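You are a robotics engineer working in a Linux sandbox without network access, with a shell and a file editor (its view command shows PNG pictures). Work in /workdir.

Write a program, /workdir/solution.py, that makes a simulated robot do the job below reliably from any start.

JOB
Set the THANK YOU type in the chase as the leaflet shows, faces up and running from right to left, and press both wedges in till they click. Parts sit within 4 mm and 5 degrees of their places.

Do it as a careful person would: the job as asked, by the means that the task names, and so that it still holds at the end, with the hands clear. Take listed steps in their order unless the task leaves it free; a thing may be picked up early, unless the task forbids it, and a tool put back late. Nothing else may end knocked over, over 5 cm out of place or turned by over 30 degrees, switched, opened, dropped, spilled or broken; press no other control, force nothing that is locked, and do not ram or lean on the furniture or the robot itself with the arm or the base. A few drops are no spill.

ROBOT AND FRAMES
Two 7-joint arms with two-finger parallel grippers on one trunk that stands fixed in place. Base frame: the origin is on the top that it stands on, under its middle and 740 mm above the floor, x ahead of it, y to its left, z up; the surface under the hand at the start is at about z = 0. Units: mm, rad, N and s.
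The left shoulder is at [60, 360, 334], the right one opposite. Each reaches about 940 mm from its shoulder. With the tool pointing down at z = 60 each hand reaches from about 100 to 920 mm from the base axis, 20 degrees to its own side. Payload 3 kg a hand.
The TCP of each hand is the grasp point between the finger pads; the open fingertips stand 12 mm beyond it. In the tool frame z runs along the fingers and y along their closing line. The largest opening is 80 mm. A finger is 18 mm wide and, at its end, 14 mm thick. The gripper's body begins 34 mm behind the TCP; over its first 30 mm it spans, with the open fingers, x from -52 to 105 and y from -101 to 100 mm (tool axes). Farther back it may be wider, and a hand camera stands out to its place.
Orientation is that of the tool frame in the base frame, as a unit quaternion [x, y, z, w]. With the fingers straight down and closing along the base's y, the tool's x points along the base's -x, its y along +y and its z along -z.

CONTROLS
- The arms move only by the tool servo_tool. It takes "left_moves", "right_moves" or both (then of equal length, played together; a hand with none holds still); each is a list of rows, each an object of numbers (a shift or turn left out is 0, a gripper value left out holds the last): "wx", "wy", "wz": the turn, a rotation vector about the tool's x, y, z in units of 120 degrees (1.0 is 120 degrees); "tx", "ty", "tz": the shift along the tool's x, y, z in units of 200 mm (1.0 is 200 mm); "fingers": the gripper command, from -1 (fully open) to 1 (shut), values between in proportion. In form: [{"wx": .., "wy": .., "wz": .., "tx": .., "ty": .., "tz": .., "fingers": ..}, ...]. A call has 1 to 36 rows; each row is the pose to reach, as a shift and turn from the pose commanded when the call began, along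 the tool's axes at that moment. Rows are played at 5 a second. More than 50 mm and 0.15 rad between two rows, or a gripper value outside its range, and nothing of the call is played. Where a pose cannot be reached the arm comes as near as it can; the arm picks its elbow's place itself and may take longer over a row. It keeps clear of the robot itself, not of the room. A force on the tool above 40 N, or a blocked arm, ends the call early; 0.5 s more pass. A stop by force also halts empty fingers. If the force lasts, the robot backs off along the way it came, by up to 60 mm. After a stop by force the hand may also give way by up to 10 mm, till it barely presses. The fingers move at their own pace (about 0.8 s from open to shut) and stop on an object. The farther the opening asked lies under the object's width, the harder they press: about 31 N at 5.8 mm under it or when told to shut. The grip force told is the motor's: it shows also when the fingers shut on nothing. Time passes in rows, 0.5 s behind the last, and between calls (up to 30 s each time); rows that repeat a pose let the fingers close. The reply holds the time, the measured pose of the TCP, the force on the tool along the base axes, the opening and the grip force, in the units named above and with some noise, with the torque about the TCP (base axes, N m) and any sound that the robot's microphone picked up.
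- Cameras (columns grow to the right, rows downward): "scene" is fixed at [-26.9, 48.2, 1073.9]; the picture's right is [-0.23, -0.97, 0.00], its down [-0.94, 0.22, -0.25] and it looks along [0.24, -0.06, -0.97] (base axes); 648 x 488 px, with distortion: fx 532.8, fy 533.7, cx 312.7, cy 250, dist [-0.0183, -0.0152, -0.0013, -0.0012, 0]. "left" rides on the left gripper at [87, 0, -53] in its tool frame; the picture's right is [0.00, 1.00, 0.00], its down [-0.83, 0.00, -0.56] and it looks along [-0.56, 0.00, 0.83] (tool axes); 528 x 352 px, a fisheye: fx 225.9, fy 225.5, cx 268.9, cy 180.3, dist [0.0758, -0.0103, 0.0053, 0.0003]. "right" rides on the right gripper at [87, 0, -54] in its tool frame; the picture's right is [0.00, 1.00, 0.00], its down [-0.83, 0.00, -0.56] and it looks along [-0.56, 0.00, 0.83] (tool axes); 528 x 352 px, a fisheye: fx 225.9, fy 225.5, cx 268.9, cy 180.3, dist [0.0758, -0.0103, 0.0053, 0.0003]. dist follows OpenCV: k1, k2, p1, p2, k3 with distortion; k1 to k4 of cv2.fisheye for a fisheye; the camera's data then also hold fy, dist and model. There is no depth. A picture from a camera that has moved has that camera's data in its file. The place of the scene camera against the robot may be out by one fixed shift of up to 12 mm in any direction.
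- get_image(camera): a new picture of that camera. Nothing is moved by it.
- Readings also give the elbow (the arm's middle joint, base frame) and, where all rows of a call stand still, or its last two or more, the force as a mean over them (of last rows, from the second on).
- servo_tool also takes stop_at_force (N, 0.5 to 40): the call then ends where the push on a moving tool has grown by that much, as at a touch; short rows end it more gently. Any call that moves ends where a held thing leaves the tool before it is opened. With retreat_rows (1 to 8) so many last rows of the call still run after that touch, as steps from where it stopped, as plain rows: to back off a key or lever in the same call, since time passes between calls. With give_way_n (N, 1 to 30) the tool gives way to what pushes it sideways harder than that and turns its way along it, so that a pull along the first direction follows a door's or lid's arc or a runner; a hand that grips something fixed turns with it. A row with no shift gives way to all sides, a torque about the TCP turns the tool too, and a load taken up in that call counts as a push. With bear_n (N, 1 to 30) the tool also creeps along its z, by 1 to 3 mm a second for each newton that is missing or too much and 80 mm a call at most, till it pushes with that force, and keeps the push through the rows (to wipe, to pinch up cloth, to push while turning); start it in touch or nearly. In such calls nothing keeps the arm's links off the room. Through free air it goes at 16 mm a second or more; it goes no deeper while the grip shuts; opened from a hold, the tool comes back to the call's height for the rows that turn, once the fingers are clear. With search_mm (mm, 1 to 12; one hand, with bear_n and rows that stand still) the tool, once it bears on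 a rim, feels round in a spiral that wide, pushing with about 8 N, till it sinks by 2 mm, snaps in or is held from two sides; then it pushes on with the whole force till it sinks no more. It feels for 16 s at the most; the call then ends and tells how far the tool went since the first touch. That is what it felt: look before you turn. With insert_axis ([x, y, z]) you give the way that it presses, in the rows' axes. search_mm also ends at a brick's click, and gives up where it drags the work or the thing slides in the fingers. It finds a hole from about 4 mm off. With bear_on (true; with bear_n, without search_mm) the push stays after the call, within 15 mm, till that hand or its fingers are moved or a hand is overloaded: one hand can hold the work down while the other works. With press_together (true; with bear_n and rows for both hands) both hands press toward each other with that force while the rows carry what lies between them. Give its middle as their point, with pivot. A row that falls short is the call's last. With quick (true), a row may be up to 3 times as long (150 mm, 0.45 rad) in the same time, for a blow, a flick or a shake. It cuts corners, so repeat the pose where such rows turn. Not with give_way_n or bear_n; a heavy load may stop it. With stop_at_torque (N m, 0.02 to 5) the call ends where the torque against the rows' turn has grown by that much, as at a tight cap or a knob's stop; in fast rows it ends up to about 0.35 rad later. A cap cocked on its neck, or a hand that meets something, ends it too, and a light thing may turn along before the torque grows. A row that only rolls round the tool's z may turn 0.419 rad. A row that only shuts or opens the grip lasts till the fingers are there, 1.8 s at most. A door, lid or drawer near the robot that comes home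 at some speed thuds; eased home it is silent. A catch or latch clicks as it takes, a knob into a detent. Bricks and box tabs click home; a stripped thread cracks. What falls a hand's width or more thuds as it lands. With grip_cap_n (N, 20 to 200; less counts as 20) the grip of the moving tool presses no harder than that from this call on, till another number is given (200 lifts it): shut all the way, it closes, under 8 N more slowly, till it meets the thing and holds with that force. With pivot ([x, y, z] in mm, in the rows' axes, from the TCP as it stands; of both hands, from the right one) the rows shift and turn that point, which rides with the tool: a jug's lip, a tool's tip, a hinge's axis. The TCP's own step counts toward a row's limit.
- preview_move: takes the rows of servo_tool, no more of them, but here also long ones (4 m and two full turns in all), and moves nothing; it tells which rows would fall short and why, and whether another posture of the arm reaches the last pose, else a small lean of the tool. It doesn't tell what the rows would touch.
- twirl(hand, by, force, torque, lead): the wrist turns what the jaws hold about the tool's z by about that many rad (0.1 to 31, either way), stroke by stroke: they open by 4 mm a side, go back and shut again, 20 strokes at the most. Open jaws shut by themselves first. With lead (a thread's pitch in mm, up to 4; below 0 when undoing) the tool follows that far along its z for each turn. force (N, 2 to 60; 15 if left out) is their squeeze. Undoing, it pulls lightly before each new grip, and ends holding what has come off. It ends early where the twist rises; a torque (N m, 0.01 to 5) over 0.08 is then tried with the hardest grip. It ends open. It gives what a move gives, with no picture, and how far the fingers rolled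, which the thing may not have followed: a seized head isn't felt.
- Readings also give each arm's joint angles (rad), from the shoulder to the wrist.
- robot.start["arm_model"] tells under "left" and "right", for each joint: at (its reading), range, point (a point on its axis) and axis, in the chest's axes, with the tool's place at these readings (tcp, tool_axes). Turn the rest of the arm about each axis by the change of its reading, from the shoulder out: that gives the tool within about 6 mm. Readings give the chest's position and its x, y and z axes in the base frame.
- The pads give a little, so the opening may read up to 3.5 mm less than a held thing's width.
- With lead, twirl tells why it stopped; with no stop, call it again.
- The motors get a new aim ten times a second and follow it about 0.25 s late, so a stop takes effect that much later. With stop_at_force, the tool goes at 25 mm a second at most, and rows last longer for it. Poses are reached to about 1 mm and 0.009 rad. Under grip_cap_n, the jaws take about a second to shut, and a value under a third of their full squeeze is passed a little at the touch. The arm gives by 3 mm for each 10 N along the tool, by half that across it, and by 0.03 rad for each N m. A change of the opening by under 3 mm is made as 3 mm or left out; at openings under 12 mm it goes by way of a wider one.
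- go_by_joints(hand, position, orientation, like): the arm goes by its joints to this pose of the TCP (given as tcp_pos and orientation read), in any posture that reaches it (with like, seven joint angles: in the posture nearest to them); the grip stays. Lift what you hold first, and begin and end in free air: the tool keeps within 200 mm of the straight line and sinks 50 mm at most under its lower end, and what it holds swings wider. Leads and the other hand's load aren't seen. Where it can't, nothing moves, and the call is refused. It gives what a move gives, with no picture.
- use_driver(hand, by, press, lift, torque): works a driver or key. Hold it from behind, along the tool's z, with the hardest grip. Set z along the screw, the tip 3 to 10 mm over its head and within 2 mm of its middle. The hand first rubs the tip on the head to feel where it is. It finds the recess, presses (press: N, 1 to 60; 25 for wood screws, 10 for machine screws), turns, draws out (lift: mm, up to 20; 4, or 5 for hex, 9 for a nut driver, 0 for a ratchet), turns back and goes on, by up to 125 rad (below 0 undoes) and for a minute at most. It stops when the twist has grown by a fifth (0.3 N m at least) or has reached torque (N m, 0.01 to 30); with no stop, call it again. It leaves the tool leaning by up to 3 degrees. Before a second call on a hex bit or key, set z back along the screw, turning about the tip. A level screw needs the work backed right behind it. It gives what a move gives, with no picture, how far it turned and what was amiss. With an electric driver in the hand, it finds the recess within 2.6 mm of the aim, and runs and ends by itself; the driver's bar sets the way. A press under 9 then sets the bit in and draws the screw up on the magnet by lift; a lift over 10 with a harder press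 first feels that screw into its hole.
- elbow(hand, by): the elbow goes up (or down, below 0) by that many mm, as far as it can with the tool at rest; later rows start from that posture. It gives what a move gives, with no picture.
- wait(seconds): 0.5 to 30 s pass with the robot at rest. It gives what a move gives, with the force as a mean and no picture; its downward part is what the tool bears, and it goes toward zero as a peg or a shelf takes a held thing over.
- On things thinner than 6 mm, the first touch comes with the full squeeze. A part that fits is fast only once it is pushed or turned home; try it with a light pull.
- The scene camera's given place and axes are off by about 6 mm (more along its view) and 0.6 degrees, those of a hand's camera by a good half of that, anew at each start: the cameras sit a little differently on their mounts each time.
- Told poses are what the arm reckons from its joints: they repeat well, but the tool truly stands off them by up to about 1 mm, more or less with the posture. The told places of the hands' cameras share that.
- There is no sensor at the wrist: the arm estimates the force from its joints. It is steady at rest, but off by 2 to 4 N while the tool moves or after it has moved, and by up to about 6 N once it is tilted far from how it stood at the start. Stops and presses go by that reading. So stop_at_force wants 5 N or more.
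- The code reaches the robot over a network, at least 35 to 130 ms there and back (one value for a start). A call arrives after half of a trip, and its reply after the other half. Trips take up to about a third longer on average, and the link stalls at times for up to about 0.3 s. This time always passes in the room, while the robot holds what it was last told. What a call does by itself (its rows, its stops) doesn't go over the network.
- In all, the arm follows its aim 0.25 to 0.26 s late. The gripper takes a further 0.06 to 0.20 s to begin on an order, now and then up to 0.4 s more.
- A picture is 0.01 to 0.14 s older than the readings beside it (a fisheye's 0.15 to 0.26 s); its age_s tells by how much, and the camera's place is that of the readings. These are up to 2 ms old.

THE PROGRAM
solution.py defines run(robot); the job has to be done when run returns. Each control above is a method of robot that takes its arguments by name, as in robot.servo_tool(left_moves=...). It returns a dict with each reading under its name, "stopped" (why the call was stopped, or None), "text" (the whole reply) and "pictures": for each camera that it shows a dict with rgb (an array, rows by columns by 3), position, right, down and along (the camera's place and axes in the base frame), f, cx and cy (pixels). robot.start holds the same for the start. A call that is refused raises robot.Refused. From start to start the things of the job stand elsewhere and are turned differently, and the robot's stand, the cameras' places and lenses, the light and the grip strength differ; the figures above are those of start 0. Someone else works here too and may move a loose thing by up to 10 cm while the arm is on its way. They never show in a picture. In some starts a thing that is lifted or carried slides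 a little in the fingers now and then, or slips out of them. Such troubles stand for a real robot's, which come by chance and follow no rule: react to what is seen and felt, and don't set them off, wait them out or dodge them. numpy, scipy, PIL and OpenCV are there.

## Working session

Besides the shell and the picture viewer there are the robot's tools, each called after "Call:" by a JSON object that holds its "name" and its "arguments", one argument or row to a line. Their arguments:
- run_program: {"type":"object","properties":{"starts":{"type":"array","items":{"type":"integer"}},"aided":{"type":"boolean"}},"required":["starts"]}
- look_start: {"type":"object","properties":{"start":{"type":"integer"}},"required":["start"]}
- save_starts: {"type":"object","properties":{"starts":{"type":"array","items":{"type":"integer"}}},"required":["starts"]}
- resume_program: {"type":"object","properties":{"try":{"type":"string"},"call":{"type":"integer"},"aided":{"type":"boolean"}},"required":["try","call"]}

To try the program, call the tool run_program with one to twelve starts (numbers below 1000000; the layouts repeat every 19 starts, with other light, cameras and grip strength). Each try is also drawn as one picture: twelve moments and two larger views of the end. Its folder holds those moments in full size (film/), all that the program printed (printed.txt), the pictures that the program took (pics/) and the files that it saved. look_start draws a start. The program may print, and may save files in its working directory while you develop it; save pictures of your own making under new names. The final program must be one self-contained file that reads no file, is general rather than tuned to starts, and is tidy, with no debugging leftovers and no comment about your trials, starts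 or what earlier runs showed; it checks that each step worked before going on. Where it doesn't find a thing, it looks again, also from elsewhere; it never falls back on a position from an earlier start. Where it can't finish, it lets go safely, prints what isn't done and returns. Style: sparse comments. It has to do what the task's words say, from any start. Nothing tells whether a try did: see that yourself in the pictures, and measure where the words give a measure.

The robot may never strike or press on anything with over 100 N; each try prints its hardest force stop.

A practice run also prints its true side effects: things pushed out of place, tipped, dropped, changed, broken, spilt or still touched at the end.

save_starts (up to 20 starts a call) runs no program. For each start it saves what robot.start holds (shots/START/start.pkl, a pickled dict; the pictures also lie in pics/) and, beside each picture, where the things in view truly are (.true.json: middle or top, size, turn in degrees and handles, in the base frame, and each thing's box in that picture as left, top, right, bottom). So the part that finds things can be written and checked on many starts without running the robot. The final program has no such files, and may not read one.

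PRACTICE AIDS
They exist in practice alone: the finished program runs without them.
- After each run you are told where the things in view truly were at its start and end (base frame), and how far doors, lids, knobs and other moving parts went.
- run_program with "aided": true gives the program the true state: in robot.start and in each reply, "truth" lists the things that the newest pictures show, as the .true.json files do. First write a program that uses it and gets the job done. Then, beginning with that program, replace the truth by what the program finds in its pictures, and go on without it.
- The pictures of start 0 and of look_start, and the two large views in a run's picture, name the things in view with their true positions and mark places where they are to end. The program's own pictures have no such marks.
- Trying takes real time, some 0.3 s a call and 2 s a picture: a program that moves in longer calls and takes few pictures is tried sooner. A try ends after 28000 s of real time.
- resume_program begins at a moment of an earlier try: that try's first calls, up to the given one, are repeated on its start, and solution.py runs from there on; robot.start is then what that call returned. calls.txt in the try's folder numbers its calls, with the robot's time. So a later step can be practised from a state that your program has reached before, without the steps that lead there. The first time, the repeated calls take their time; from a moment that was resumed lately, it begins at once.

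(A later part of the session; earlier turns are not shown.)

```bash
cd /workdir; cat dev/p0_head* dev/p1_arm* dev/p2_shapes*
```

```text
"""Sets the THANK YOU type in the chase and locks it with the two wedges."""
import time
from copy import copy
from itertools import product

import cv2
import numpy as np
from scipy import fft, ndimage
from scipy.spatial import ConvexHull
from scipy.spatial.transform import Rotation

X, Y, Z = np.eye(3)


class Setback(Exception):
    """A step did not work; it may be tried again."""


# ---------------------------------------------------------------- geometry

def turn(axis, degrees):
    return Rotation.from_rotvec(np.radians(degrees) * np.asarray(axis, float)).as_matrix()


def unit(v):
    return v / np.maximum(np.linalg.norm(v, axis=-1, keepdims=True), 1e-9)


def angle_between(a, b):
    return np.degrees(np.arccos(np.clip(unit(a) @ unit(b), -1, 1)))


class Pose:
    def __init__(self, p=(0, 0, 0), R=np.eye(3)):
        self.p, self.R = np.array(p, float), np.array(R, float)

    def __matmul__(self, other):
        return Pose(self(other.p), self.R @ other.R)

    def __call__(self, points):
        return np.asarray(points, float) @ self.R.T + self.p

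    def __add__(self, shift):
        return Pose(self.p + shift, self.R)

    def inv(self):
        return Pose(-self.p @ self.R, self.R.T)

    def nudged(self, d):
        """Shifted by d[:3] (mm) and turned about its own origin by d[3:] (degrees), in outer axes."""
        return Pose(self.p + d[:3], turn(d[3:], 1) @ self.R)

    def offset_from(self, other):
        return np.r_[self.p - other.p, Rotation.from_matrix(self.R @ other.R.T).as_rotvec(degrees=True)]


def pointing_down(p, yaw=0, lean=0):
    """A tool pose; a positive lean raises the hand's camera."""
    return Pose(p, turn(Z, yaw) @ np.diag([-1.0, 1, -1]) @ turn(Y, lean))


def box(low, high, frame=Pose()):
    low, high = np.array(low, float), np.array(high, float)
    return frame @ Pose((low + high) / 2), np.abs(high - low) / 2


def box_gap(points, boxes):
    """The distance of each point from the nearest of the boxes, negative inside."""
    gap = np.full(points.shape[:-1], 1e3)
    for pose, half in boxes:
        d = np.abs((points - pose.p) @ pose.R) - half
        gap = np.minimum(gap, np.linalg.norm(np.maximum(d, 0), axis=-1) + np.minimum(d.max(-1), 0))
    return gap


def box_skin(a_box, spacing):
    pose, half = a_box
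    ticks = [np.linspace(-h, h, int(np.ceil(2 * h / spacing)) + 1) for h in half]
    grid = np.stack(np.meshgrid(*ticks), -1).reshape(-1, 3)
    return pose(grid[(np.abs(grid) > half - 1e-6).any(1)])



# ---------------------------------------------------------------- arms

TIP = 12.0
HAND = [box((-21, -102, -110), (21, 102, -34)), box((-52, -16, -82), (-21, 16, -43)),
        box((-13, -16, -27), (13, 16, 1), Pose((87, 0, -53), turn(Y, -34))), box((21, -6, -98), (80, 6, -68)),
        box((-44, -44, -200), (44, 44, -107))]
HAND_SKIN = np.vstack([box_skin(b, 14) for b in HAND])
HAND_HULL = np.vstack([box_skin(b, 36) for b in HAND] + [[x, y, TIP] for x in (-9, 9) for y in (-40, 0, 40)])
POST = [box((-70, -58, 0), (73, 58, 143)), box((-50, -36, 0), (23, 36, 1200))]
REALM = (680, 720, 560)
PARKED = np.array([0, -0.5, -0.6, 2.45, -0.3, 1.15, -0.4])


def finger_boxes(opening):
    h = opening / 2
    return [box((-x, s * (h + y0), z0), (x, s * (h + y1), z1)) for s in (-1, 1)
            for x, y0, y1, z0, z1 in ((9, 0, 14, -6, TIP), (10, 3, 21, -16, -6), (11, 6, 27, -34, -16))]


def finger_skin(opening):
    return np.vstack([box_skin(b, 5) for b in finger_boxes(opening)])


class Arm:
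    def __init__(self, robot, side):
        self.robot, self.side = robot, side
        start = robot.start
        model = start['arm_model'][side]
        chest = Pose(start['chest position'], np.array(start['chest axes']).T)
        self.rest, self.range = np.array(model['at']), np.array(model['range'])
        self.points, self.axes = chest(model['point']), unit(np.array(model['axis']) @ chest.R.T)
        tool_axes = Rotation.from_matrix(np.array(model['tool_axes']).T).as_matrix()
        self.rest_tool = chest @ Pose(model['tcp'], tool_axes)
        self.cross = np.array([np.cross(np.eye(3), a) for a in self.axes])
        self.shoulder = self.points[0]
        self.outward = np.sign(self.shoulder[1])
        self.mount = Pose()
        self.hull = HAND_HULL
        self.obstacles = list
        self.other = None
        self.clicks = 0
        self.rng = np.random.default_rng(0)
        self.read(start)
        self.aim = self.pose

    def read(self, reply):
        self.reply = reply
        self.pose = Pose(reply[self.side + '_tcp_pos'],
                         Rotation.from_quat(reply[self.side + '_orientation']).as_matrix())
        self.q = np.array(reply[self.side + '_joint angles'])
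        self.opening = reply[self.side + '_gripper_width']
        self.clicks += any(sound in str(reply.get('heard')) for sound in ('snap', 'click'))
        self.force = np.array(reply[self.side + '_wrist_force'])  # DEBUG
        if 'above' in str(reply.get('stopped')) or np.abs(self.force).max() > 36: print('      FORCE', reply.get('stopped'), self.force)  # DEBUG
        if 'heard' in reply.get('text', ''): print('      heard', reply.get('heard'))  # DEBUG

    def forward(self, q):
        """For each row of joint angles: the tool's place and axes, and each joint's point and axis."""
        q = np.atleast_2d(q) - self.rest
        sin, cos = np.sin(q)[..., None, None], np.cos(q)[..., None, None]
        R, t = np.tile(np.eye(3), (len(q), 1, 1)), np.zeros((len(q), 3))
        points, axes = [], []
        for j, K in enumerate(self.cross):
            points.append(R @ self.points[j] + t)
            axes.append(R @ self.axes[j])
            R = R @ (np.eye(3) + sin[:, j] * K + (1 - cos[:, j]) * (K @ K))
            t = points[-1] - R @ self.points[j]
        return R @ self.rest_tool.p + t, R @ self.rest_tool.R, np.stack(points, 1), np.stack(axes, 1)

    def tool(self, q):
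        p, R, _, _ = self.forward(q)
        return Pose(p[0], R[0])

    def inverse(self, pose, q, rounds=25):
        for _ in range(rounds):
            p, R, points, axes = self.forward(q)
            error = np.hstack([(pose.p - p) / 300, Rotation.from_matrix(pose.R @ R.transpose(0, 2, 1)).as_rotvec()])
            J = np.concatenate([np.cross(axes, p[:, None] - points) / 300, axes], 2)
            step = (J @ np.linalg.solve(J.transpose(0, 2, 1) @ J + 5e-4 * np.eye(6), error[..., None]))[..., 0]
            step /= np.maximum(1, np.abs(step).max(1) / 0.5)[:, None]
            q = np.clip(q + step, self.range[:, 0] + 0.04, self.range[:, 1] - 0.04)
        return q, np.linalg.norm(error, axis=1) < 2e-3

    def links(self, q):
        """Balls that cover the arm from the shoulder to the wrist: their middles and radii."""
        p, R, P, A = self.forward(q)
        forearm = A[:, 4] * np.sign(np.sum(A[:, 4] * (P[:, 4] - P[:, 3]), 1))[:, None]
        balls = [(P[:, 1] + s * A[:, 1], 58) for s in (-70, 70)]
        balls += [(P[:, 1] + s * (P[:, 2] - P[:, 1]), 58) for s in (0.3, 0.55, 0.8)]
        balls += [(P[:, 3] + s * A[:, 3], 60) for s in (-55, 55)]
        balls += [(P[:, 4] - s * forearm, 58) for s in (300, 230, 160, 90)]
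        balls += [(P[:, 4] + s * A[:, 5], 52) for s in (-70, 0, 70)]
        balls += [(p - 215 * R[:, :, 2], 55)]
        return np.stack([b[0] for b in balls], 1), np.array([b[1] for b in balls])

    def column_gap(self, points, foot, shaft):
        height = points[..., 2]
        radius = np.interp(height, [125, 165], [foot, shaft]) - np.maximum(height - self.shoulder[2], 0)
        return np.linalg.norm(points[..., :2] - self.shoulder[:2], axis=-1) - radius

    def room(self, q, other_q):
        """The least gap of arm and hand to the surroundings, to the other arm and to the arm's own upper part."""
        p, R, _, _ = self.forward(q)
        balls, radii = self.links(q)
        hand = self.hull @ R.transpose(0, 2, 1) + p[:, None]
        points, sizes = np.concatenate([balls[:, 2:], hand], 1), np.r_[radii[2:], np.zeros(len(self.hull))]
        far, far_radii = self.other.links(other_q)
        far, far_radii = np.vstack([far[0], self.other.tool(other_q)(-50 * Z)]), np.r_[far_radii, 115]
        fore = slice(9, None)
        return np.min([
            (balls[..., 2] - radii).min(1) - 45,
            (box_gap(points, self.obstacles()) - sizes).min(1),
            (self.other.column_gap(points, 110, 66) - sizes).min(1),
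            (np.linalg.norm(points[:, :, None] - far, axis=-1) - sizes[:, None] - far_radii).min((1, 2)) - 20,
            (np.linalg.norm(points[:, fore, None] - balls[:, None, :5], axis=-1) - sizes[fore, None]).min((1, 2)) - 58,
            (self.column_gap(points[:, fore], 86, 62) - sizes[fore]).min(1)], 0)

    def postures(self, poses):
        """Joint angles for the first pose from which the others follow smoothly, best first, and their costs."""
        low, high = self.range.T
        bearing = np.arctan2(*(poses[0].p - self.shoulder)[1::-1]) * self.axes[0, 2]
        usual = np.array([[bearing - q3, 0.2, q3, 2.4, q5, 0.4, q7] for q3, q5, q7 in
                          product((-1.3, -0.6, 0, 0.6, 1.3), (-1, 0, 1), (-2.8, -0.8, 1.2))])
        seeds = np.vstack([self.q, usual, self.q + self.rng.normal(0, 0.4, (10, 7))])
        q, ok = self.inverse(poses[0], np.clip(seeds, low, high))
        track = [q[ok & (np.abs(q[:, 4]) < 1.7)]]
        for pose in poses[1:]:
            if not len(track[0]):
                break
            q, ok = self.inverse(pose, track[-1], 8)
            ok &= np.abs(q - track[-1]).max(1) < 0.9
            track = [t[ok] for t in track + [q]]
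        q = track[0]
        if not len(q):
            return q, np.zeros(0)
        margin = np.min([np.minimum(t - low, high - t).min(1) for t in track], 0)
        room = np.min([self.room(t, PARKED) for t in (track[0], track[-1])], 0)
        cost = (25 * np.maximum(0.3 - margin, 0) ** 2 + 0.1 * np.maximum(24 - room, 0) + 0.4 * np.abs(q[:, 2])
                + 0.6 * np.abs(q[:, 4]) + np.maximum(0.3 - q[:, 5], 0))
        order = [i for i in np.argsort(cost + 0.15 * np.abs(q - self.q).sum(1)) if room[i] > 2]
        return q[order], cost[order]

    def effort(self, *poses):
        return min(self.postures(poses)[1], default=np.inf)

    def way_is_free(self, route):
        path = np.vstack([np.linspace(a, b, int(np.abs(b - a).max() / 0.08) + 3)
                          for a, b in zip([self.q, *route], route)])
        p, R, _, _ = self.forward(path)
        low = (self.hull @ R.transpose(0, 2, 1) + p[:, None])[..., 2].min(1)
        if low.min() < min(100, low[0] - 4, low[-1] - 4) or R[:, 2, 2].max() > 0 or (np.abs(p) > REALM).any():
            return False
        room = self.room(path, self.other.q)
        return room.min() > min(20, room[0] - 3, room[-1] - 3)

    def raised(self, q, height):
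        up, ok = self.inverse(self.tool(q) + height * Z, q[None], 12)
        return up[0] if ok[0] else q

    def routes(self, goal):
        yield [goal]
        for height in (50, 130):
            yield [self.raised((self.q + goal) / 2, height), goal]
            yield [self.raised(self.q, height), self.raised(goal, height), goal]
        for _ in range(40):
            via = (self.q + goal) / 2 + self.rng.normal(0, [0.3, 0.3, 0.3, 0.4, 0.5, 0.4, 0.3])
            via = np.clip(via, self.range[:, 0] + 0.15, self.range[:, 1] - 0.15)
            yield [via, goal]
            yield [self.raised(self.q, 70), via, self.raised(goal, 70), goal]

    def swing(self, q, pose):
        self.read(self.robot.go_by_joints(hand=self.side, position=pose.p.tolist(), like=q.tolist(),
                                          orientation=Rotation.from_matrix(pose.R).as_quat().tolist()))
        self.aim = self.pose if self.reply['stopped'] else pose
        if np.abs(self.q - q).max() > 0.25: print('other posture', self.q.round(2), q.round(2))  # DEBUG
        if self.reply['stopped']:
            raise Setback(self.reply['stopped'])

    def travel(self, pose, goals):
        refusals = 0
        for goal in goals:
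            for route in filter(self.way_is_free, self.routes(goal)):
                try:
                    for q in route:
                        self.swing(q, pose if q is route[-1] else self.tool(q))
                    return
                except self.robot.Refused as refusal:
                    print('refused', self.side, self.q.round(2), q.round(2), self.pose.p, self.tool(q).p.round(), str(refusal)[-40:])  # DEBUG
                    refusals += 1
                    if refusals % 2 == 0:
                        break
            if refusals and np.abs(goal - self.q).max() < 0.5 and self.way_is_free([goal]) and self.move(pose, step=15):
                return
            if refusals >= 4:
                break
        raise Setback('no free way for the %s arm' % self.side)

    def park(self):
        if np.abs(self.q - PARKED).max() > 0.3:
            self.travel(self.tool(PARKED), [PARKED] * 2)

    def go(self, pose, then=()):
        """Travels through free air to a pose, in a posture that also suits the poses that follow."""
        self.other.park()
        self.travel(pose, self.postures([pose, *then])[0][:5])

    def rows(self, poses, step=40, hold=0):
        rows, last = [], self.aim
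        for pose, length in zip(poses, np.broadcast_to(step, len(poses))):
            d = pose.offset_from(last)
            count = int(max(np.linalg.norm(d[:3]) / length, np.linalg.norm(d[3:]) / 7) + 1)
            for i in range(1, count + 1):
                rel = self.aim.inv() @ last.nudged(d * i / count)
                values = np.r_[rel.p / 200, Rotation.from_matrix(rel.R).as_rotvec(degrees=True) / 120]
                rows.append(dict(zip(('tx', 'ty', 'tz', 'wx', 'wy', 'wz'), values.tolist())))
            last = pose
        return rows + rows[-1:] * hold

    def move(self, *poses, step=40, hold=0, opening=None, **options):
        """Straight moves through the poses; returns whether they ran to their end."""
        rows = self.rows(poses, step, hold)
        if opening is not None:
            rows = [dict(row, fingers=float(np.clip(1 - opening / 40, -1, 1))) for row in rows]
        self.read(self.robot.servo_tool(**{self.side + '_moves': rows}, **options))
        stopped = self.reply['stopped'] or any('out of reach' in key for key in self.reply)
        self.aim = self.pose if stopped else poses[-1]
        return not stopped

    def grip(self, opening):
        self.move(self.aim, opening=opening)


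# ---------------------------------------------------------------- shapes

WOOD, PALE, RED, ROSE, LEAF, INK, BRASS, DARK, LIGHT, MAT = range(10)
BOARD, FLOOR, RIM, INNER, OUTER = 8.0, 7.0, 19.0, (67.0, 78.5), (81.0, 92.5)
GUIDES, GUIDE_WIDTH, GUIDE_LENGTH = (-61.6, -22.2, 22.2, 61.6), 8, 12


class Shape:
    """A model in the axes that it has in the chase: outline points for fitting, coloured spots for scoring."""

    def __init__(self, name, size, symmetries=(), plain=False):
        self.name, self.size, self.plain = name, np.array(size, float), plain
        self.symmetries = [np.eye(3)] + [turn(axis, 180) for axis in symmetries]
        self.boxes = [box(-self.size / 2, self.size / 2)]
        self.edges, self.spots = np.zeros((0, 13)), np.zeros((0, 8))
        self.body = self

    def outline(self, corners, normal, beyond, colour, spacing):
        """The sides of a face, anticlockwise about its normal; each counts where the face beyond it is unseen."""
        for a, b, other in zip(corners, np.roll(corners, -1, 0), np.broadcast_to(beyond, corners.shape)):
            count = round(np.linalg.norm(b - a) / spacing)
            rows = [np.r_[a + (b - a) * (i + 0.5) / count, unit(b - a), normal, other, colour] for i in range(count)]
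            self.edges = np.vstack([self.edges, *rows])

    def paint(self, corners, normal, colour, spacing):
        """Spreads spots over a convex face."""
        u = unit(corners[1] - corners[0])
        axes = np.array([u, np.cross(normal, u)])
        flat = (corners - corners[0]) @ axes.T
        low, span = flat.min(0), np.ptp(flat, axis=0)
        counts = np.maximum(np.round(span / spacing), 1)
        grid = low + (np.array(list(product(*map(np.arange, counts)))) + 0.5) * span / counts
        grid = grid[[cv2.pointPolygonTest(np.float32(flat), tuple(g), False) > 0 for g in grid]]
        tail = np.tile(np.r_[normal, np.prod(span / counts), colour], (len(grid), 1))
        self.spots = np.vstack([self.spots, np.hstack([corners[0] + grid @ axes, tail])])

    def prism(self, profile, y0, y1, colour, spacing):
        """A convex body whose (x, z) profile runs anticlockwise as seen from -y."""
        near, far = (np.array([(x, y, z) for x, z in profile], float) for y in (y0, y1))
        normals = np.cross(Y, unit(np.roll(near, -1, 0) - near))
        faces = [(near, -Y, normals), (far[::-1], Y, np.roll(normals[::-1], -1, 0))]
        for i, normal in enumerate(normals):
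            j = (i + 1) % len(near)
            faces.append((np.array([near[i], far[i], far[j], near[j]]), normal, [normals[i - 1], Y, normals[j], -Y]))
        for corners, normal, beyond in faces:
            self.outline(corners, normal, beyond, colour, spacing)
            self.paint(corners, normal, colour, spacing)
        return self


def rectangle(x0, x1, z0, z1):
    return [(x0, z0), (x1, z0), (x1, z1), (x0, z1)]


def level(points, z):
    return np.array([(x, y, z) for x, y in points], float)


def ring(text, mirrored=False):
    points = np.array([pair.split(',') for pair in text.split()], np.float32)
    return np.vstack([points, points[::-1] * np.float32([1, -1])]) if mirrored else points


def type_block(name, width, colour, rings, symmetries=()):
    """Its glyph is given by rings of x,y points: anticlockwise round the face, clockwise round a hole."""
    shape = Shape(name, (40, width, 23), symmetries)
    shape.prism(rectangle(-19.75, 19.75, -11.3, 9.3), 0.25 - width / 2, width / 2 - 0.25, WOOD, 3)
    shape.spots = shape.spots[shape.spots[:, 5] < 0.5]
    shape.body = copy(shape)
    shape.paint(level(rectangle(-20, 20, -width / 2, width / 2), 9.5), Z, WOOD, 1.5)
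    for points in rings:
        shape.outline(level(points, 11.5), Z, -Z, colour, 1.6)
    for spot in shape.spots:
        if spot[5] > 0.5 and sum(cv2.pointPolygonTest(points, tuple(spot[:2]), False) > 0 for points in rings) % 2:
            spot[[2, 7]] = 11.5, colour
    return shape


def chase_shape():
    """Its origin lies on the table under its middle."""
    (a, b), (A, B) = INNER, OUTER
    shape = Shape('chase', (2 * A, 2 * B, RIM)).prism(rectangle(-A, A, 0, RIM - 0.5), -B, B, DARK, 5)
    shape.edges = shape.edges[shape.edges[:, 2] > RIM - 1]
    shape.spots = shape.spots[shape.spots[:, 5] > 0.5]
    shape.spots[(np.abs(shape.spots[:, :2]) < INNER).all(1), 6:] = 8, LIGHT
    shape.outline(level(rectangle(-a, a, -b, b)[::-1], RIM - 0.5), Z, [-Y, -X, Y, X], DARK, 5)
    shape.boxes = [box((-A, -B, 0), (A, B, FLOOR))]
    for s in (-1, 1):
        shape.boxes += [box((s * a, -B, 0), (s * A, B, RIM)), box((-A, s * b, 0), (A, s * B, RIM))]
    for y in GUIDES:
        low, high = (-a, y - GUIDE_WIDTH / 2, FLOOR), (GUIDE_LENGTH - a, y + GUIDE_WIDTH / 2, RIM)
        shape.boxes.append(box(low, high))
        shape.prism(rectangle(low[0], high[0], FLOOR, RIM), low[1], high[1], BRASS, 4)
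    return shape


BAR = Shape('bar', (18, 155, 15), (X, Y, Z), True).prism(rectangle(-8.8, 8.8, -7.3, 7.3), -77.3, 77.3, PALE, 4)
WEDGE = Shape('wedge', (16, 30, 34), (Z,), True).prism(
    [(-6, -17), (6, -17), (8, -8), (8, 15.5), (6.5, 17), (-6.5, 17), (-8, 15.5), (-8, -8)], -15, 15, RED, 2)
CHASE = chase_shape()
PETAL = level(ring('12,-4.7 15,-3.1 16.3,-1 16.3,1 15,3.1 12,4.7 8.4,4.9'), 0)
FAR_ROW = [
    type_block('K', 32, INK, [ring(
        '17.5,14.5 10.3,14.5 10.3,12.6 3.8,6.7 -10.3,12.9 -10.3,14.5 -17.5,14.5 -17.5,4.7 -4,-1.2 -5,-2.4 -10.3,-2.4 '
        '-10.3,-0.8 -17.5,-0.8 -17.5,-14.5 -10.3,-14.5 -10.3,-12.6 10.3,-12.6 10.3,-14.5 17.5,-14.5'),
        ring('10.3,2.2 10.3,-2.4 5,-2.4')]),
    type_block('N', 30, INK, [ring(
        '17.5,13.6 10.3,13.6 10.3,12.1 -17.5,12.1 -17.5,3.6 2,-5.2 -10.3,-5.2 -10.3,-3.7 -17.5,-3.7 -17.5,-13.6 '
        '-10.3,-13.6 -10.3,-12.1 10.3,-12.1 10.3,-13.6 17.5,-13.6 17.5,-2.5 0,5.2 10.3,5.2 10.3,3.7 17.5,3.7')]),
    type_block('A', 31, INK, [ring('17.5,6.7 -10.3,12.4 -10.3,14.1 -17.5,14.1', True),
                              ring('-6.8,1.3 -6.8,-3 -10.3,-3.6 -10.3,1.9'), ring('7,-0.8 -1.5,-2.2 -1.5,0.6')]),
    type_block('H', 34, INK, [ring('17.5,15.5 10.3,15.5 10.3,13.3 -10.3,13.3 -10.3,15.5 -17.5,15.5', True),
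                              ring('10.3,-2.7 3.1,-2.7', True), ring('-3.1,-2.7 -10.3,-2.7', True)], [Z]),
    type_block('T', 28, INK, [ring('17.5,12.5 6.7,12.5 6.7,4.8 -10.3,4.8 -10.3,7.1 -17.5,7.1', True)])]
NEAR_ROW = [
    type_block('flower', 35, LEAF, [np.float32(np.vstack([PETAL @ turn(Z, -60 * i) for i in range(6)])[:, :2]),
                                    ring('3,-1.2 1.2,-3 -1.2,-3 -3,-1.2', True)], [Z]),
    type_block('U', 27, INK, [ring('17.5,12 10.5,12 10.5,10.3 -7.5,10.3 -12,9.3 -15.4,6.8 -17.3,3', True),
                              ring('10,-1.8 -9.4,-1.8', True)]),
    type_block('O', 26, INK, [ring('17.4,3 15.6,6.6 11.8,9.4 5,11.2 -5,11.2 -11.8,9.4 -15.6,6.6 -17.4,3', True),
                              ring('9.2,-2.2 -9.2,-2.2', True)], [Z]),
    type_block('Y', 29, INK, [ring('17.5,13 10.3,13 10.3,11.6 -5.5,4.9 -10.3,4.9 -10.3,6.7 -17.5,6.7', True),
                              ring('11,3.5 11,-0.6 3.8,1.4')]),
    type_block('heart', 38, ROSE, [ring('9.7,0 13.5,2 15.7,5 16.2,8.3 14.9,12.3 11.5,15.4 7,16.5 2.5,15.5 -2,12 '
                                        '-9.5,4.5 -16,0', True)])]
BLOCKS = FAR_ROW + NEAR_ROW
```

```bash
cd /workdir; cat dev/p4_job*
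```

```text
# ---------------------------------------------------------------- holds

def places():
    """Each part's place in the chase, in the leaflet's order; the rows are packed to the right."""
    slots = []
    for row, x in ((FAR_ROW, INNER[0] - 20), (NEAR_ROW, INNER[0] - 78)):
        y = -INNER[1]
        for shape in row[::-1]:
            slots.append((shape, Pose((x, y + shape.size[1] / 2, FLOOR + 11.5))))
            y += shape.size[1]
        slots.append((BAR, Pose((x - 29, 0, FLOOR + 7.5))))
    return slots + [(WEDGE, Pose((9 - INNER[0], np.mean(pair), FLOOR + 17))) for pair in (GUIDES[:2], GUIDES[2:])]


SLOTS = places()
CARRY = 60.0


def cheapest(options, price, limit=12.0, slack=0.6):
    """The best of (prior, option) pairs; price gives an option's further cost and its result."""
    best = limit, None
    for prior, option in sorted(options, key=lambda pair: pair[0]):
        if prior > best[0] - slack:
            break
        cost, result = price(*option)
        if prior + cost < best[0]:
            best = prior + cost, result
    return best


def turns_needed(shape, down):
    return int(1 + min((down @ symmetry)[2] for symmetry in shape.symmetries).round())


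def width_of(shape, hold):
    return np.abs(hold.R[:, 1]) @ shape.size


def make_hold(shape, closing, down, lean, depth, shift=0):
    """The tool's pose in the part's axes, with the fingers' lowest corner depth below the part's top."""
    z, across = turn(closing, lean) @ down, np.cross(closing, down)
    reach = TIP * (z @ down) + 9 * abs(z @ across)
    p = down * (depth - reach - np.abs(down) @ shape.size / 2) + across * (shift - 6 * (z @ across))
    return Pose(p, np.array([np.cross(closing, z), closing, z]).T)


def setting_holds(shape):
    """Holds in which an upright part can go into the chase, each with a cost."""
    if shape is BAR:
        ways = [(0.1 * (6.5 - depth) + abs(shift) / 25, 0, depth, shift)
                for depth in (6.5, 5) for shift in (0, -12, 12, -24, 24)]
    else:
        depths = (16, 11) if shape is WEDGE else (11.5, 9, 7)
        ways = [(abs(lean) / 15 + 0.25 * (depths[0] - depth) + abs(shift) / 6, lean, depth, shift)
                for lean in (0, -12, 12) for depth in depths for shift in ((0,) if shape is WEDGE else (0, -5, 5))]
    closing = Y if shape is WEDGE else X
    return [(cost, make_hold(shape, sign * closing, -Z, *way)) for cost, *way in ways for sign in (1, -1)]


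def moving_holds(shape, down):
    """Holds for putting a part on the mat, each with a cost and the side that then lies down."""
    holds = []
    height = np.abs(down) @ shape.size
    for closing in (c for c in (X, -X, Y, -Y, Z, -Z) if c @ down == 0 and np.abs(c) @ shape.size < 60):
        across = np.cross(closing, down)
        length = np.abs(across) @ shape.size
        for depth in (min(height - 2.5, 16), min(height - 6, 12), 6):
            shallow = 0.2 * max(11 - depth, 0)
            for lean, shift in product((0, 20, -20, 35, -35, 50), (0, length / 5, -length / 5)):
                cost = 2 * (turns_needed(shape, down) > 0) + shallow + abs(lean) / 40 + 0.8 * (shift != 0)
                holds.append((cost, make_hold(shape, closing, down, lean, depth, shift), down))
            for lean, back in product((45, 50, 55, 60, -30, -35, -40, -45), (0.1, 0.25)):
                below = np.sign(lean) * across
                if turns_needed(shape, below) < turns_needed(shape, down):
                    hold = make_hold(shape, closing, down, lean, depth, -np.sign(lean) * back * length)
                    holds.append((shallow + 2 * back, hold, below))
    return holds


def way_out(tool):
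    """The direction in which the fingers leave a part: across the jaws, between the tool's axis and up."""
    up = unit(Z - (Z @ tool.R[:, 1]) * tool.R[:, 1])
    return unit(up - tool.R[:, 2])


def load_of(shape, hold):
    return hold.inv()(box_skin(shape.boxes[0], 40))


def standoff(tool, load):
    """The pose on the way out from which hand and load pass over everything that lies on the table."""
    way = way_out(tool)
    low = tool(np.vstack([HAND_HULL, load]))[:, 2].min()
    return tool + way * max((CARRY - low) / way[2], 40)


def seating(index, hold):
    """The part's way into its place, in the chase's axes, and the step (mm) of each leg."""
    shape, slot = SLOTS[index]
    if shape is WEDGE:
        return [slot + shift for shift in ((-6, 0, 24), (-6, 0, 13.3), (2, 0, 13.3), (-0.3, 0, 13.3), (0, 0, 5))], [5, 2, 2, 2, 2]
    if shape is BAR:
        slot = slot.nudged(np.array([0, -1.2, 0, 6, 0, 0]))
    barrier = FLOOR + 23 if shape is BAR else RIM if shape in FAR_ROW else FLOOR + 15
    rise = max(0.5, barrier + 1.3 - (slot @ hold)(finger_skin(width_of(shape, hold)))[:, 2].min())
    if shape is BAR:
        shifts = [(-3, 3.5, rise + 10), (-3, 3.5, rise), (-1, 0, rise), (0.2, 0, rise)]
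    elif SLOTS[index + 1][0] is BAR:
        shifts = [(-6, 4, 25), (-6, 4, 16.5), (-6, -0.7, 16.5), (-6, 0.4, 16.5), (-6, 0.4, rise), (0.2, 0.4, rise)]
    else:
        shifts = [(-7, 5, 25), (-7, 5, rise), (-1, -0.3, rise), (0.2, -0.3, rise)]
    return [slot + shift for shift in shifts], [5] + [2.2] * (len(shifts) - 1)


# ---------------------------------------------------------------- the job

class Job:
    def __init__(self, robot):
        self.robot = robot
        self.arms = left, right = Arm(robot, 'left'), Arm(robot, 'right')
        left.other, right.other = right, left
        left.obstacles = right.obstacles = lambda: POST + self.tall
        self.arm = right
        self.tall, self.loose, self.failed, self.dropped = [], [], [], []
        self.seated, self.clicked = set(), set()
        self.chase = self.mat = self.carried = self.grip_width = None
        self.audited = True

    # what stands where

    def in_chase(self):
        return [Part(SLOTS[i][0], self.chase @ SLOTS[i][1]) for i in self.seated]

    def boxes(self, but=None):
        return placed(CHASE, self.chase) + [b for part in self.loose + self.in_chase() if part is not but for b in part.boxes()]

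    def fixed_cover(self):
        guides = [(pose, half + 2.5) for pose, half in placed(CHASE, self.chase)[-len(GUIDES):]]
        return self.tall + placed(CHASE, self.chase) + guides + [b for part in self.in_chase() for b in part.boxes(3)]

    def on_mat(self, points):
        grid, green = self.mat
        cells = np.clip(np.round((points[..., :2] - grid[0, 0, :2]) / CELL).astype(int), 0, len(grid) - 1)
        return green[cells[..., 0], cells[..., 1]]

    def clearance(self, tool, opening, boxes):
        """The least gap of hand and fingers to the table and the things on it, on the way in to a pose."""
        points = tool(np.vstack([HAND_SKIN, finger_skin(opening)]))
        points = points[points[:, 2] < CARRY]
        if not len(points):
            return CARRY
        floor = (points[:, 2] - BOARD * ~self.on_mat(points)).min()
        points = np.vstack([points + rise * way_out(tool) for rise in (0, 8, 20)])
        near = [(pose, half) for pose, half in boxes if np.linalg.norm(pose.p - tool.p) < 190 + half.max()]
        return min(floor + 2, box_gap(points, near).min())

    # looking

    def look(self):
        arm = self.arm
        time.sleep(0.4)
        reply = self.robot.get_image(camera=arm.side)
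        view = View(reply['pictures'][arm.side], arm.pose, arm.opening, arm.mount)
        record(self, view, reply)  # DEBUG
        return view

    def go(self, arm, pose, then=()):
        self.arm = arm
        arm.go(pose, then)

    def look_from(self, stations):
        views = []
        for arm, pose in stations:
            try:
                self.go(arm, pose)
                views.append(self.look())
            except Setback as setback:
                print('no look from there:', setback)  # DEBUG
        return views

    def nearer_arm(self, y):
        return self.arms[int(y < 0)]

    def find_fixtures(self):
        self.tall = [box((490, -700, 0), (900, 700, 200))]
        for x, ys, z in ((380, (60, -200), 290), (360, (-320, -80, 160), 330), (330, (220, 0, -250), 260)):
            views = self.look_from([(self.arms[1], pointing_down((x, y, z), 0, 10)) for y in ys])
            chase, leaflet = (find_chase(views), find_leaflet(views)) if views else (None, None)
            if chase and leaflet:
                self.chase, self.tall = chase, [leaflet]
                return
        raise Setback('the chase or the leaflet was not found')

    def calibrate(self, arm):
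        stations = [(arm, pointing_down(self.chase.p + height * Z, -arm.outward * yaw, lean))
                    for yaw, height, lean in ((0, 90, 10), (80, 130, 20), (160, 90, 10), (80, 60, 5))]
        views = self.look_from(stations)
        mount, chase = calibrate(views, self.chase) if len(views) > 2 else (None, None)
        if not mount or judge(CHASE, chase, views, placed(CHASE, chase))[2] < 0.4:
            raise Setback('the %s camera could not be calibrated on the chase' % arm.side)
        arm.mount, self.chase = mount, chase

    def update(self, views, centre, radius, doubted=()):
        """Refits the known parts round the centre, forgets those that are gone and adds those that are new."""
        fixed, doubted, unseen = self.fixed_cover(), list(doubted), []
        self.loose = [part for part in self.loose if part not in doubted]
        for old in [part for part in self.loose if np.linalg.norm((part.pose.p - centre)[:2]) < radius + 30]:
            cover = fixed + [b for part in self.loose + doubted if not part.overlaps(old) for b in part.boxes()]
            near = nearest_views(views, old.pose.p, cover)
            if len(near) > 1:
                new = Part(old.shape, fit(old.shape, old.pose, near, cover, doubt=(5, 5, 3, 4, 4, 5)), near, cover)
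                if new.sure and new.sharp > 0.5 and not any(part.overlaps(new) for part in doubted):
                    old.pose = new.pose
                else:
                    self.loose.remove(old)
                    doubted.append(old)
                    unseen += [old] * bool(new.share > 0.2)
        known = fixed + [b for part in self.loose for b in part.boxes(3)]
        found = find_parts(views, centre, radius, self.chase, known, doubted, self.dropped, self.on_mat)
        found = [part for part in found if not any(
            part.shape is other.shape and np.linalg.norm(part.pose.p - other.pose.p) < 16 for other in self.in_chase())]
        self.loose += found + [old for old in unseen if not any(part.overlaps(old) for part in found)]

    def look_round(self, point):
        x, y = np.clip(point[0], 300, self.chase.p[0] + 100), point[1]
        views = self.look_from([(self.nearer_arm(y), pointing_down((x + dx, y + dy, 170), 0, 24))
                                for dx, dy in ((-30, -70), (30, 0), (-30, 70))])
        if views:
            self.update(views, point * [1, 1, 0], 150)

    def survey(self, shift=0):
        ys = self.chase.p[1] + shift + np.arange(-480, 481, 160)
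        rows = ((300 + shift / 2, 26), (self.chase.p[0] + 100 - shift / 2, 18))
        stations = [(self.nearer_arm(y), pointing_down((x, y, 190), 0, lean))
                    for i, y in enumerate(ys if self.arm.outward < 0 else ys[::-1]) for x, lean in rows[::(-1) ** i]]
        views = self.look_from(stations)
        if not views:
            raise Setback('the table could not be looked over')
        grid, green = plan_view(views, self.chase.p, 320, 0, slice(MAT, None), self.tall)
        self.mat = grid, ndimage.minimum_filter(ndimage.gaussian_filter(green, 1.5), 3) > 0.5
        self.loose = []
        self.update(views, self.chase.p, 650)
        report(self, 'survey')  # DEBUG

    def vantage(self, part, views, tried):
        """Moves to a new place for a close look: a block is seen by its face, a bar side-on, a wedge in profile."""
        centre, R = part.pose.p, part.pose.R
        axis = R[:, 0 if abs(R[2, 1]) > 0.7 else 1]
        heading = np.degrees(np.arctan2(axis[1], axis[0])) + 90 * (part.shape is BAR)
        face = R[:, 2] if part.shape in BLOCKS and R[2, 2] > -0.5 else Z
        urge = 0 if part.shape is WEDGE else 3 if any(unit(v.eye.p - centre) @ face > 0.7 for v in views) else 10
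        options = []
        for key in set(product(range(2), (-15, 0, 20, 40), range(0, 360, 45), (0, -70, 70))) - tried:
            side, lean, yaw, shift = key
            arm = self.arms[side]
            pose = pointing_down(centre, heading + yaw, lean) @ Pose((0, shift, -72))
            eye = pose((87, 0, -53))
            askew = (abs(np.sin(np.radians(yaw + 45 * (len(views) == 1 and part.shape is WEDGE)))) * (1.5 if part.shape.plain else 0.1)
                     + urge * max(0, 0.78 - unit(eye - centre) @ face) + abs(lean + 15 * (part.shape is WEDGE)) / 40)
            known = sum(max(0, 90 - np.linalg.norm(eye - view.eye.p)) / 25 for view in views)
            options.append((abs(shift) / 70 + askew + known + 0.6 * (arm is not self.arm)
                            + 0.002 * angle_between(pose.R[:, 0], arm.pose.R[:, 0]), (arm, pose, key)))
        _, choice = cheapest(options, lambda arm, pose, key: (arm.effort(pose), (arm, pose, key)), 16)
        if not choice:
            raise Setback('no place from which to see the %s' % part.shape.name)
        tried.add(choice[2])
        return self.look_from([choice[:2]])

    def inspect(self, part):
        """Looks closely till it is plain what lies at the part's place and how; returns that, if anything."""
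        views, tried, found = [], set(), None
        for _ in range(6):
            views += self.vantage(found or part, views, tried)
            if len(views) < 2:
                continue
            self.update(views, part.pose.p, 65, [found or part])
            found = min(self.loose, key=lambda p: box_gap(part.pose.p, p.boxes()), default=None)
            if not found or box_gap(part.pose.p, found.boxes()) > 5:
                return self.look_round(part.pose.p)
            found.checked = True
            report(self, 'inspect', found, len(views))  # DEBUG
            if len(views) >= 4 or found.is_plain_to_see():
                break
        return found

    def fetch(self, shape):
        """A closely seen part of that shape."""
        def promise(part):
            if part.shape is shape:
                return 3 + part.checked - np.linalg.norm(part.pose.p - self.chase.p) / 1000
            if part.checked and part.pose.R[2, 2] > 0.7 or part.shape.plain or shape.plain:
                return 0
            twins = sum(p.shape is part.shape for p in self.loose) + any(SLOTS[i][0] is part.shape for i in self.seated)
            return (twins > 1) + (part.pose.R[2, 2] < 0.7) + max(
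                [r.merit / part.merit for r in part.rivals if r.shape is shape], default=0)

        for attempt in range(8):
            part = max(self.loose, key=promise, default=None)
            if not part or promise(part) < 0.5:
                self.survey(np.random.default_rng(len(self.failed) + attempt).uniform(-60, 60))
< truncated lines 303-412 >
...een.pose @ hold
        above = standoff(tool, load)
        arm.move(above, hold=2, opening=opening)
        arm.move(tool + 20 * way_out(tool), tool, step=(5, 2.2), stop_at_force=8)
        if np.linalg.norm(arm.pose.p - tool.p) > 2.5:
            raise Setback('the fingers met something on the way to the %s' % shape.name)
        hold = seen.pose.inv() @ arm.pose
        arm.grip(0)
        if abs(arm.opening + 1.2 - width_of(shape, hold)) > (1.7 if shape is BAR else 5):
            arm.grip(opening)
            raise Setback('the grip on the %s is %.1f mm wide' % (shape.name, arm.opening))
        self.loose.remove(part)
        self.dropped = [other for other in self.dropped if other is not shape]
        self.carried = Part(shape, hold.inv())
        self.grip_width, arm.hull = arm.opening, np.vstack([HAND_HULL, load])
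        arm.move(tool + 12 * way_out(tool), above, step=(5, 16))
        self.check_grip()
        self.failed.pop()

    def check_grip(self):
        if self.arm.opening < self.grip_width - 4:
            raise Setback('the %s slipped out' % self.carried.shape.name)

    def measure_hold(self, view):
        """The tool's pose in the axes of the carried part, as the view shows it."""
        self.check_grip()
        shape, tool = self.carried.shape, view.tool
        first = tool @ self.carried.pose
        doubt = (0.5, 0.3, 3, 0.3, 2, 0.3)
        tries = [Part(shape, fit(shape, first + drop * tool.R[:, 2], [view], (), (9, 6, 4, 3, 2, 1.5), doubt, tool.R),
                      [view]) for drop in (0, 5)]
        seen = Part(shape.body, max(tries, key=lambda part: part.merit).pose, [view])
        print('      in hand', (tool.inv() @ seen.pose).offset_from(self.carried.pose), '%.2f %.2f' % (seen.share, seen.sharp))  # DEBUG
        if seen.share < (0.45 if shape.plain else 0.75):
            raise Setback('the %s lies askew in the fingers' % shape.name)
        self.carried.pose = tool.inv() @ seen.pose
        return self.carried.pose.inv()

    def release(self, gap):
        """Lets go and backs out; returns the part as it should now lie."""
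        arm, part = self.arm, Part(self.carried.shape, self.arm.pose @ self.carried.pose)
        self.check_grip()
        arm.grip(self.grip_width + 1.2 + 2 * gap)
        self.carried, arm.hull = None, HAND_HULL
        self.back_out()
        return part

    def back_out(self):
        arm = self.arm
        tool = arm.aim
        if tool(arm.hull)[:, 2].min() < CARRY - 5:
            arm.move(tool + 20 * way_out(tool), standoff(tool, arm.hull) + 8 * way_out(tool), step=(6, 16))
        if not self.carried and arm.opening < 75:
            arm.grip(80)

    def put_down(self, rest):
        arm, shape, hold = self.arm, self.carried.shape, self.carried.pose.inv()
        tool = rest @ hold
        self.failed.append(tool)
        self.go(arm, standoff(tool, load_of(shape, hold)), [tool])
        view = self.look()
        try:
            tool = rest @ self.measure_hold(view)
        except Setback:
            self.check_grip()
        arm.move(tool + 14 * way_out(tool), tool + -0.7 * Z, step=(5, 2), stop_at_force=7)
        print('      put down', arm.pose.p - tool.p, arm.reply['stopped'])  # DEBUG
        self.loose.append(self.release(6))
        self.failed.pop()

    def seat(self, index):
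        arm, shape, hold = self.arm, self.carried.shape, self.carried.pose.inv()
        tool = self.chase @ SLOTS[index][1] @ hold
        first = self.chase @ seating(index, hold)[0][0] @ hold
        self.go(arm, standoff(tool, load_of(shape, hold)), [first, tool])
        self.check_grip()
        arm.move(first + 8 * Z, step=10)
        view = self.look()
        hold = self.measure_hold(view)
        chase = self.refit_chase([view], placed(shape, view.tool @ hold.inv()))
        poses, steps = seating(index, hold)
        tools, clicks = [chase @ pose @ hold for pose in poses], arm.clicks
        arm.move(*tools, step=steps, stop_at_force=8)
        short = (arm.pose.p - tools[-1].p) @ chase.R
        print('      seat', short, arm.reply['stopped'], arm.force)  # DEBUG
        if shape is WEDGE and short[2] < 12:
            search = {'search_mm': 4} if short[2] > 5 else {}
            arm.move(arm.aim, hold=14, bear_n=28, insert_axis=(-Z @ arm.aim.R).tolist(), **search)
            short = (arm.pose.p - tools[-1].p) @ chase.R
            print('      pressed', short, arm.reply['stopped'], arm.force)  # DEBUG
            if arm.clicks > clicks:
                self.clicked.add(index)
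        if short[2] > 3:
            raise Setback('the %s did not go down into its place' % shape.name)
        self.release(3)
        views = [self.look()]
        chase = self.refit_chase(views, placed(shape, self.chase @ SLOTS[index][1]))
        if not self.sits(index, views, chase):
            self.dropped.append(shape)
            raise Setback('the %s does not sit in its place' % shape.name)
        self.seated.add(index)

    def press(self, index):
        """Presses a wedge that stands in its place home with the shut fingers."""
        top = self.chase(SLOTS[index][1](17 * Z)) + TIP * Z
        heading = self.chase.offset_from(Pose())[5]
        options = [(0, (arm, pointing_down(top, heading + yaw))) for arm in self.arms for yaw in (0, 180)]
        _, choice = cheapest(options, lambda arm, tool: (arm.effort(tool + 40 * Z, tool), (arm, tool)))
        if not choice:
            raise Setback('the wedge is out of reach')
        arm, tool = choice
        self.go(arm, tool + 40 * Z, [tool])
        clicks = arm.clicks
        arm.grip(0)
        arm.move(tool + 18 * Z, tool, step=(5, 1.5), stop_at_force=6)
        arm.move(arm.aim, hold=14, bear_n=30)
        if arm.clicks == clicks and not arm.reply['stopped']:
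            arm.move(arm.aim + -10 * Z, step=1, hold=3)
        if arm.clicks == clicks:
            raise Setback('the wedge did not click')
        self.clicked.add(index)
        self.back_out()

    def sits(self, index, views, chase, strict=False):
        """Whether the views show a place's part in it; before the wedges are in, it may still lie a little loose."""
        shape, slot = SLOTS[index]
        cover = placed(CHASE, chase) + [b for i in self.seated - {index} for b in placed(SLOTS[i][0], chase @ SLOTS[i][1])]
        proud = 6 if shape is WEDGE and not strict else 0
        seen = max((Part(shape, fit(shape, chase @ (slot + shift), views, cover, (5, 3, 2, 1.5), (5, 5, 1 + proud, 1.5, 1.5, 5)), views, cover)
                    for shift in {(0, 0, 0), (0, 0, proud), (-4 * (shape is BAR), 0, 0)}), key=lambda part: part.merit)
        error = (chase.inv() @ seen.pose).offset_from(slot)
        print('      sits', shape.name, error, '%.2f %.2f %.2f' % (seen.share, seen.sharp, seen.like))  # DEBUG
        limits = (3.5, 3.5, 3, 4.5, 4.5, 4.5) if strict else (6.5, 4, 3 + 2 * proud, 6, 6, 6)
        return seen.share > 0.3 and seen.sharp > 0.25 and (np.abs(error) < limits).all()

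    def audit(self):
        """Looks the chase over: what has fallen into it, and whether all that was set still sits in its place."""
        arm = self.arms[1]
        stations = [(arm, pointing_down(self.chase((x, y, 105)), yaw, lean))
                    for x, y, yaw, lean in ((20, -45, 0, 20), (20, 45, 0, 20), (0, 20, 90, 15), (-40, 0, 170, 10))]
        views = self.look_from(stations)
        if len(views) < 2:
            raise Setback('the chase could not be looked over')
        try:
            chase = self.refit_chase(views)
        except Setback:
            self.find_fixtures()
            chase = self.refit_chase(views)
        complete = len(self.clicked) == 2
        for index in range(min(max(self.seated, default=-1) + 2, len(SLOTS))):
            if self.sits(index, views, chase, complete):
                self.seated.add(index)
            else:
                self.seated.discard(index)
                self.clicked.discard(index)
        self.loose = [part for part in self.loose if not any(part.overlaps(other) for other in self.in_chase())]
        self.update(views, self.chase.p, 150)
        self.audited = True
        report(self, 'audit')  # DEBUG

    def roll_over(self, bar):
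        """Tips a bar from its narrow side onto its wide one: the fingertips bear on its top, close to the edge."""
        along = unit(bar.pose.R[:, 1] * [1, 1, 0])
        arc = [turn(Z, -angle)[:2, :2] @ (-3.5, 16.8) for angle in range(0, 71, 10)] + [(23, 10)]
        boxes, options = self.boxes(bar), []
        for arm, way, flip in product(self.arms, (np.cross(along, Z), np.cross(Z, along)), (1, -1)):
            R = np.array([flip * way, np.cross(-Z, flip * way), -Z]).T
            edge = bar.pose.p * [1, 1, 0] + 7.5 * way
            tools = [Pose(edge + (x + 9) * way + (z + TIP) * Z, R) for x, z in arc]
            if min(self.clearance(tool, 40, boxes) for tool in (tools[0], tools[-1])) > 3:
                options.append((0.6 * (arm is not self.arm), (arm, tools)))
        _, choice = cheapest(options, lambda arm, tools: (arm.effort(tools[0] + 50 * Z, *tools[::8]), (arm, tools)))
        if not choice:
            return False
        arm, tools = choice
        self.go(arm, tools[0] + 50 * Z, tools[:1])
        views = [self.look()]
        shift = (fit(BAR, bar.pose, views, self.tall + boxes, (5, 3, 2, 1.5), FLAT).p - bar.pose.p) * [1, 1, 0]
        if judge(BAR, bar.pose + shift, views, self.tall + boxes)[1] < 0.5:
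            raise Setback('the bar is not where it was')
        print('      roll', shift)  # DEBUG
        arm.grip(40)
        arm.move(tools[0] + shift + 8 * Z, *[tool + shift for tool in tools], step=[5] + [1.6] * len(tools), stop_at_force=14)
        self.back_out()
        bar.pose = bar.pose + 15 * unit(tools[-1].p - tools[0].p) * [1, 1, 0]
        return True

    def advance(self, index):
        """Brings the part for a place one step nearer to it."""
        strays = [part for part in self.loose if box_gap(part.pose.p, placed(CHASE, self.chase)) < 25
                  and (np.abs(self.chase.inv()(part.pose.p)[:2]) < OUTER).all()]
        part = self.inspect(min(strays, key=lambda p: p.pose.p @ (1, -0.2, -3))) if strays else self.fetch(SLOTS[index][0])
        if not part:
            return
        shape = part.shape
        upright = not turns_needed(shape, underside(part.pose.R))
        if shape is BAR and not upright and self.on_mat(part.pose.p + [[20, 0, 0], [-20, 0, 0]]).any():
            if self.roll_over(part):
                return
        due = upright and shape is SLOTS[index][0] and len(strays) < 2
        cost, setting = self.plan_setting(part, index) if due else (14, None)
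        awkward = not setting or cost > 4 and not self.on_mat(part.pose.p)
        moving = self.plan_moving(part, cost + 1 if setting else 16)[1] if awkward else None
        print('   ', shape.name, 'set %.1f' % cost, 'move' if moving else '')  # DEBUG
        if moving:
            self.pick(part, *moving[:3])
            self.put_down(moving[3])
        elif setting:
            part.pose = setting[3]
            self.pick(part, *setting[:3])
            self.seat(index)
        else:
            self.make_room(part)

    def make_room(self, part):
        others = sorted((p for p in self.loose if p is not part), key=lambda p: box_gap(part.pose.p, p.boxes()))
        for other in others[:3]:
            other = self.inspect(other) if box_gap(part.pose.p, other.boxes()) < 70 else None
            moving = other and self.plan_moving(other)[1]
            if moving:
                self.pick(other, *moving[:3])
                return self.put_down(moving[3])
        raise Setback('there is no way to take the %s' % part.shape.name)

    def recover(self):
        """Gets the hand clear and empty after a setback, and looks for what it has lost."""
        arm, place = self.arm, self.arm.pose.p
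        lost = self.carried and arm.opening < self.grip_width - 4
        if lost:
            self.dropped.append(self.carried.shape)
            self.carried, arm.hull = None, HAND_HULL
        if np.linalg.norm((place - self.chase.p)[:2]) < 170:
            self.audited = False
        self.back_out()
        if lost:
            self.look_round(place)
        elif self.carried:
            shape, hold = self.carried.shape, self.carried.pose.inv()
            rest = self.plan_resting(arm, shape, hold, underside((arm.pose @ self.carried.pose).R), None)[1]
            if not rest:
                raise Setback('there is no room to put the %s down' % shape.name)
            self.put_down(rest)

    def prepare(self):
        if RESUME: return resume(self)  # DEBUG
        for arm in self.arms:
            arm.move(Pose((400, arm.pose.p[1], 330), arm.pose.R))
        self.find_fixtures()
        for arm in self.arms[::-1]:
            self.calibrate(arm)
        self.survey()

    def step(self):
        """Does the next thing that is due; returns False when there is none."""
        if self.chase is None or self.mat is None:
            self.prepare()
        unpressed = [i for i in self.seated - self.clicked if SLOTS[i][0] is WEDGE]
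        if not self.audited:
            self.audit()
        elif unpressed:
            self.press(unpressed[0])
        elif len(self.seated) < len(SLOTS):
            self.advance(min(set(range(len(SLOTS))) - self.seated))
        else:
            self.audit()
            return len(self.seated) < len(SLOTS)
        return True

    def run(self):
        setbacks, troubled = 0, False
        for _ in range(120):
            try:
                if troubled and self.mat:
                    self.recover()
                troubled = False
                if setbacks > 12 or not self.step():
                    break
            except (Setback, self.robot.Refused) as setback:
                print('Setback:', setback)
                setbacks, troubled = setbacks + 1, True
                if setbacks > 16:
                    break
        self.withdraw()
        for index, (shape, _) in enumerate(SLOTS):
            if index not in self.seated:
                print('Not done: the %s is not set.' % shape.name)
            elif shape is WEDGE and index not in self.clicked:
                print('Not done: a wedge has not clicked.')

    def withdraw(self):
        """Sets down whatever is still in the hand and takes both arms clear."""
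        try:
            if self.carried:
                self.arm.move(self.arm.aim + -self.arm.aim.p[2] * Z, step=10, stop_at_force=7)
                self.grip_width = self.arm.opening
                self.release(6)
            for arm in self.arms:
                arm.park()
        except (Setback, self.robot.Refused) as setback:
            print('The arms are not parked:', setback)


def run(robot):
    job = Job(robot)
    try:
        job.run()
    finally:
        finish(job)  # DEBUG
```

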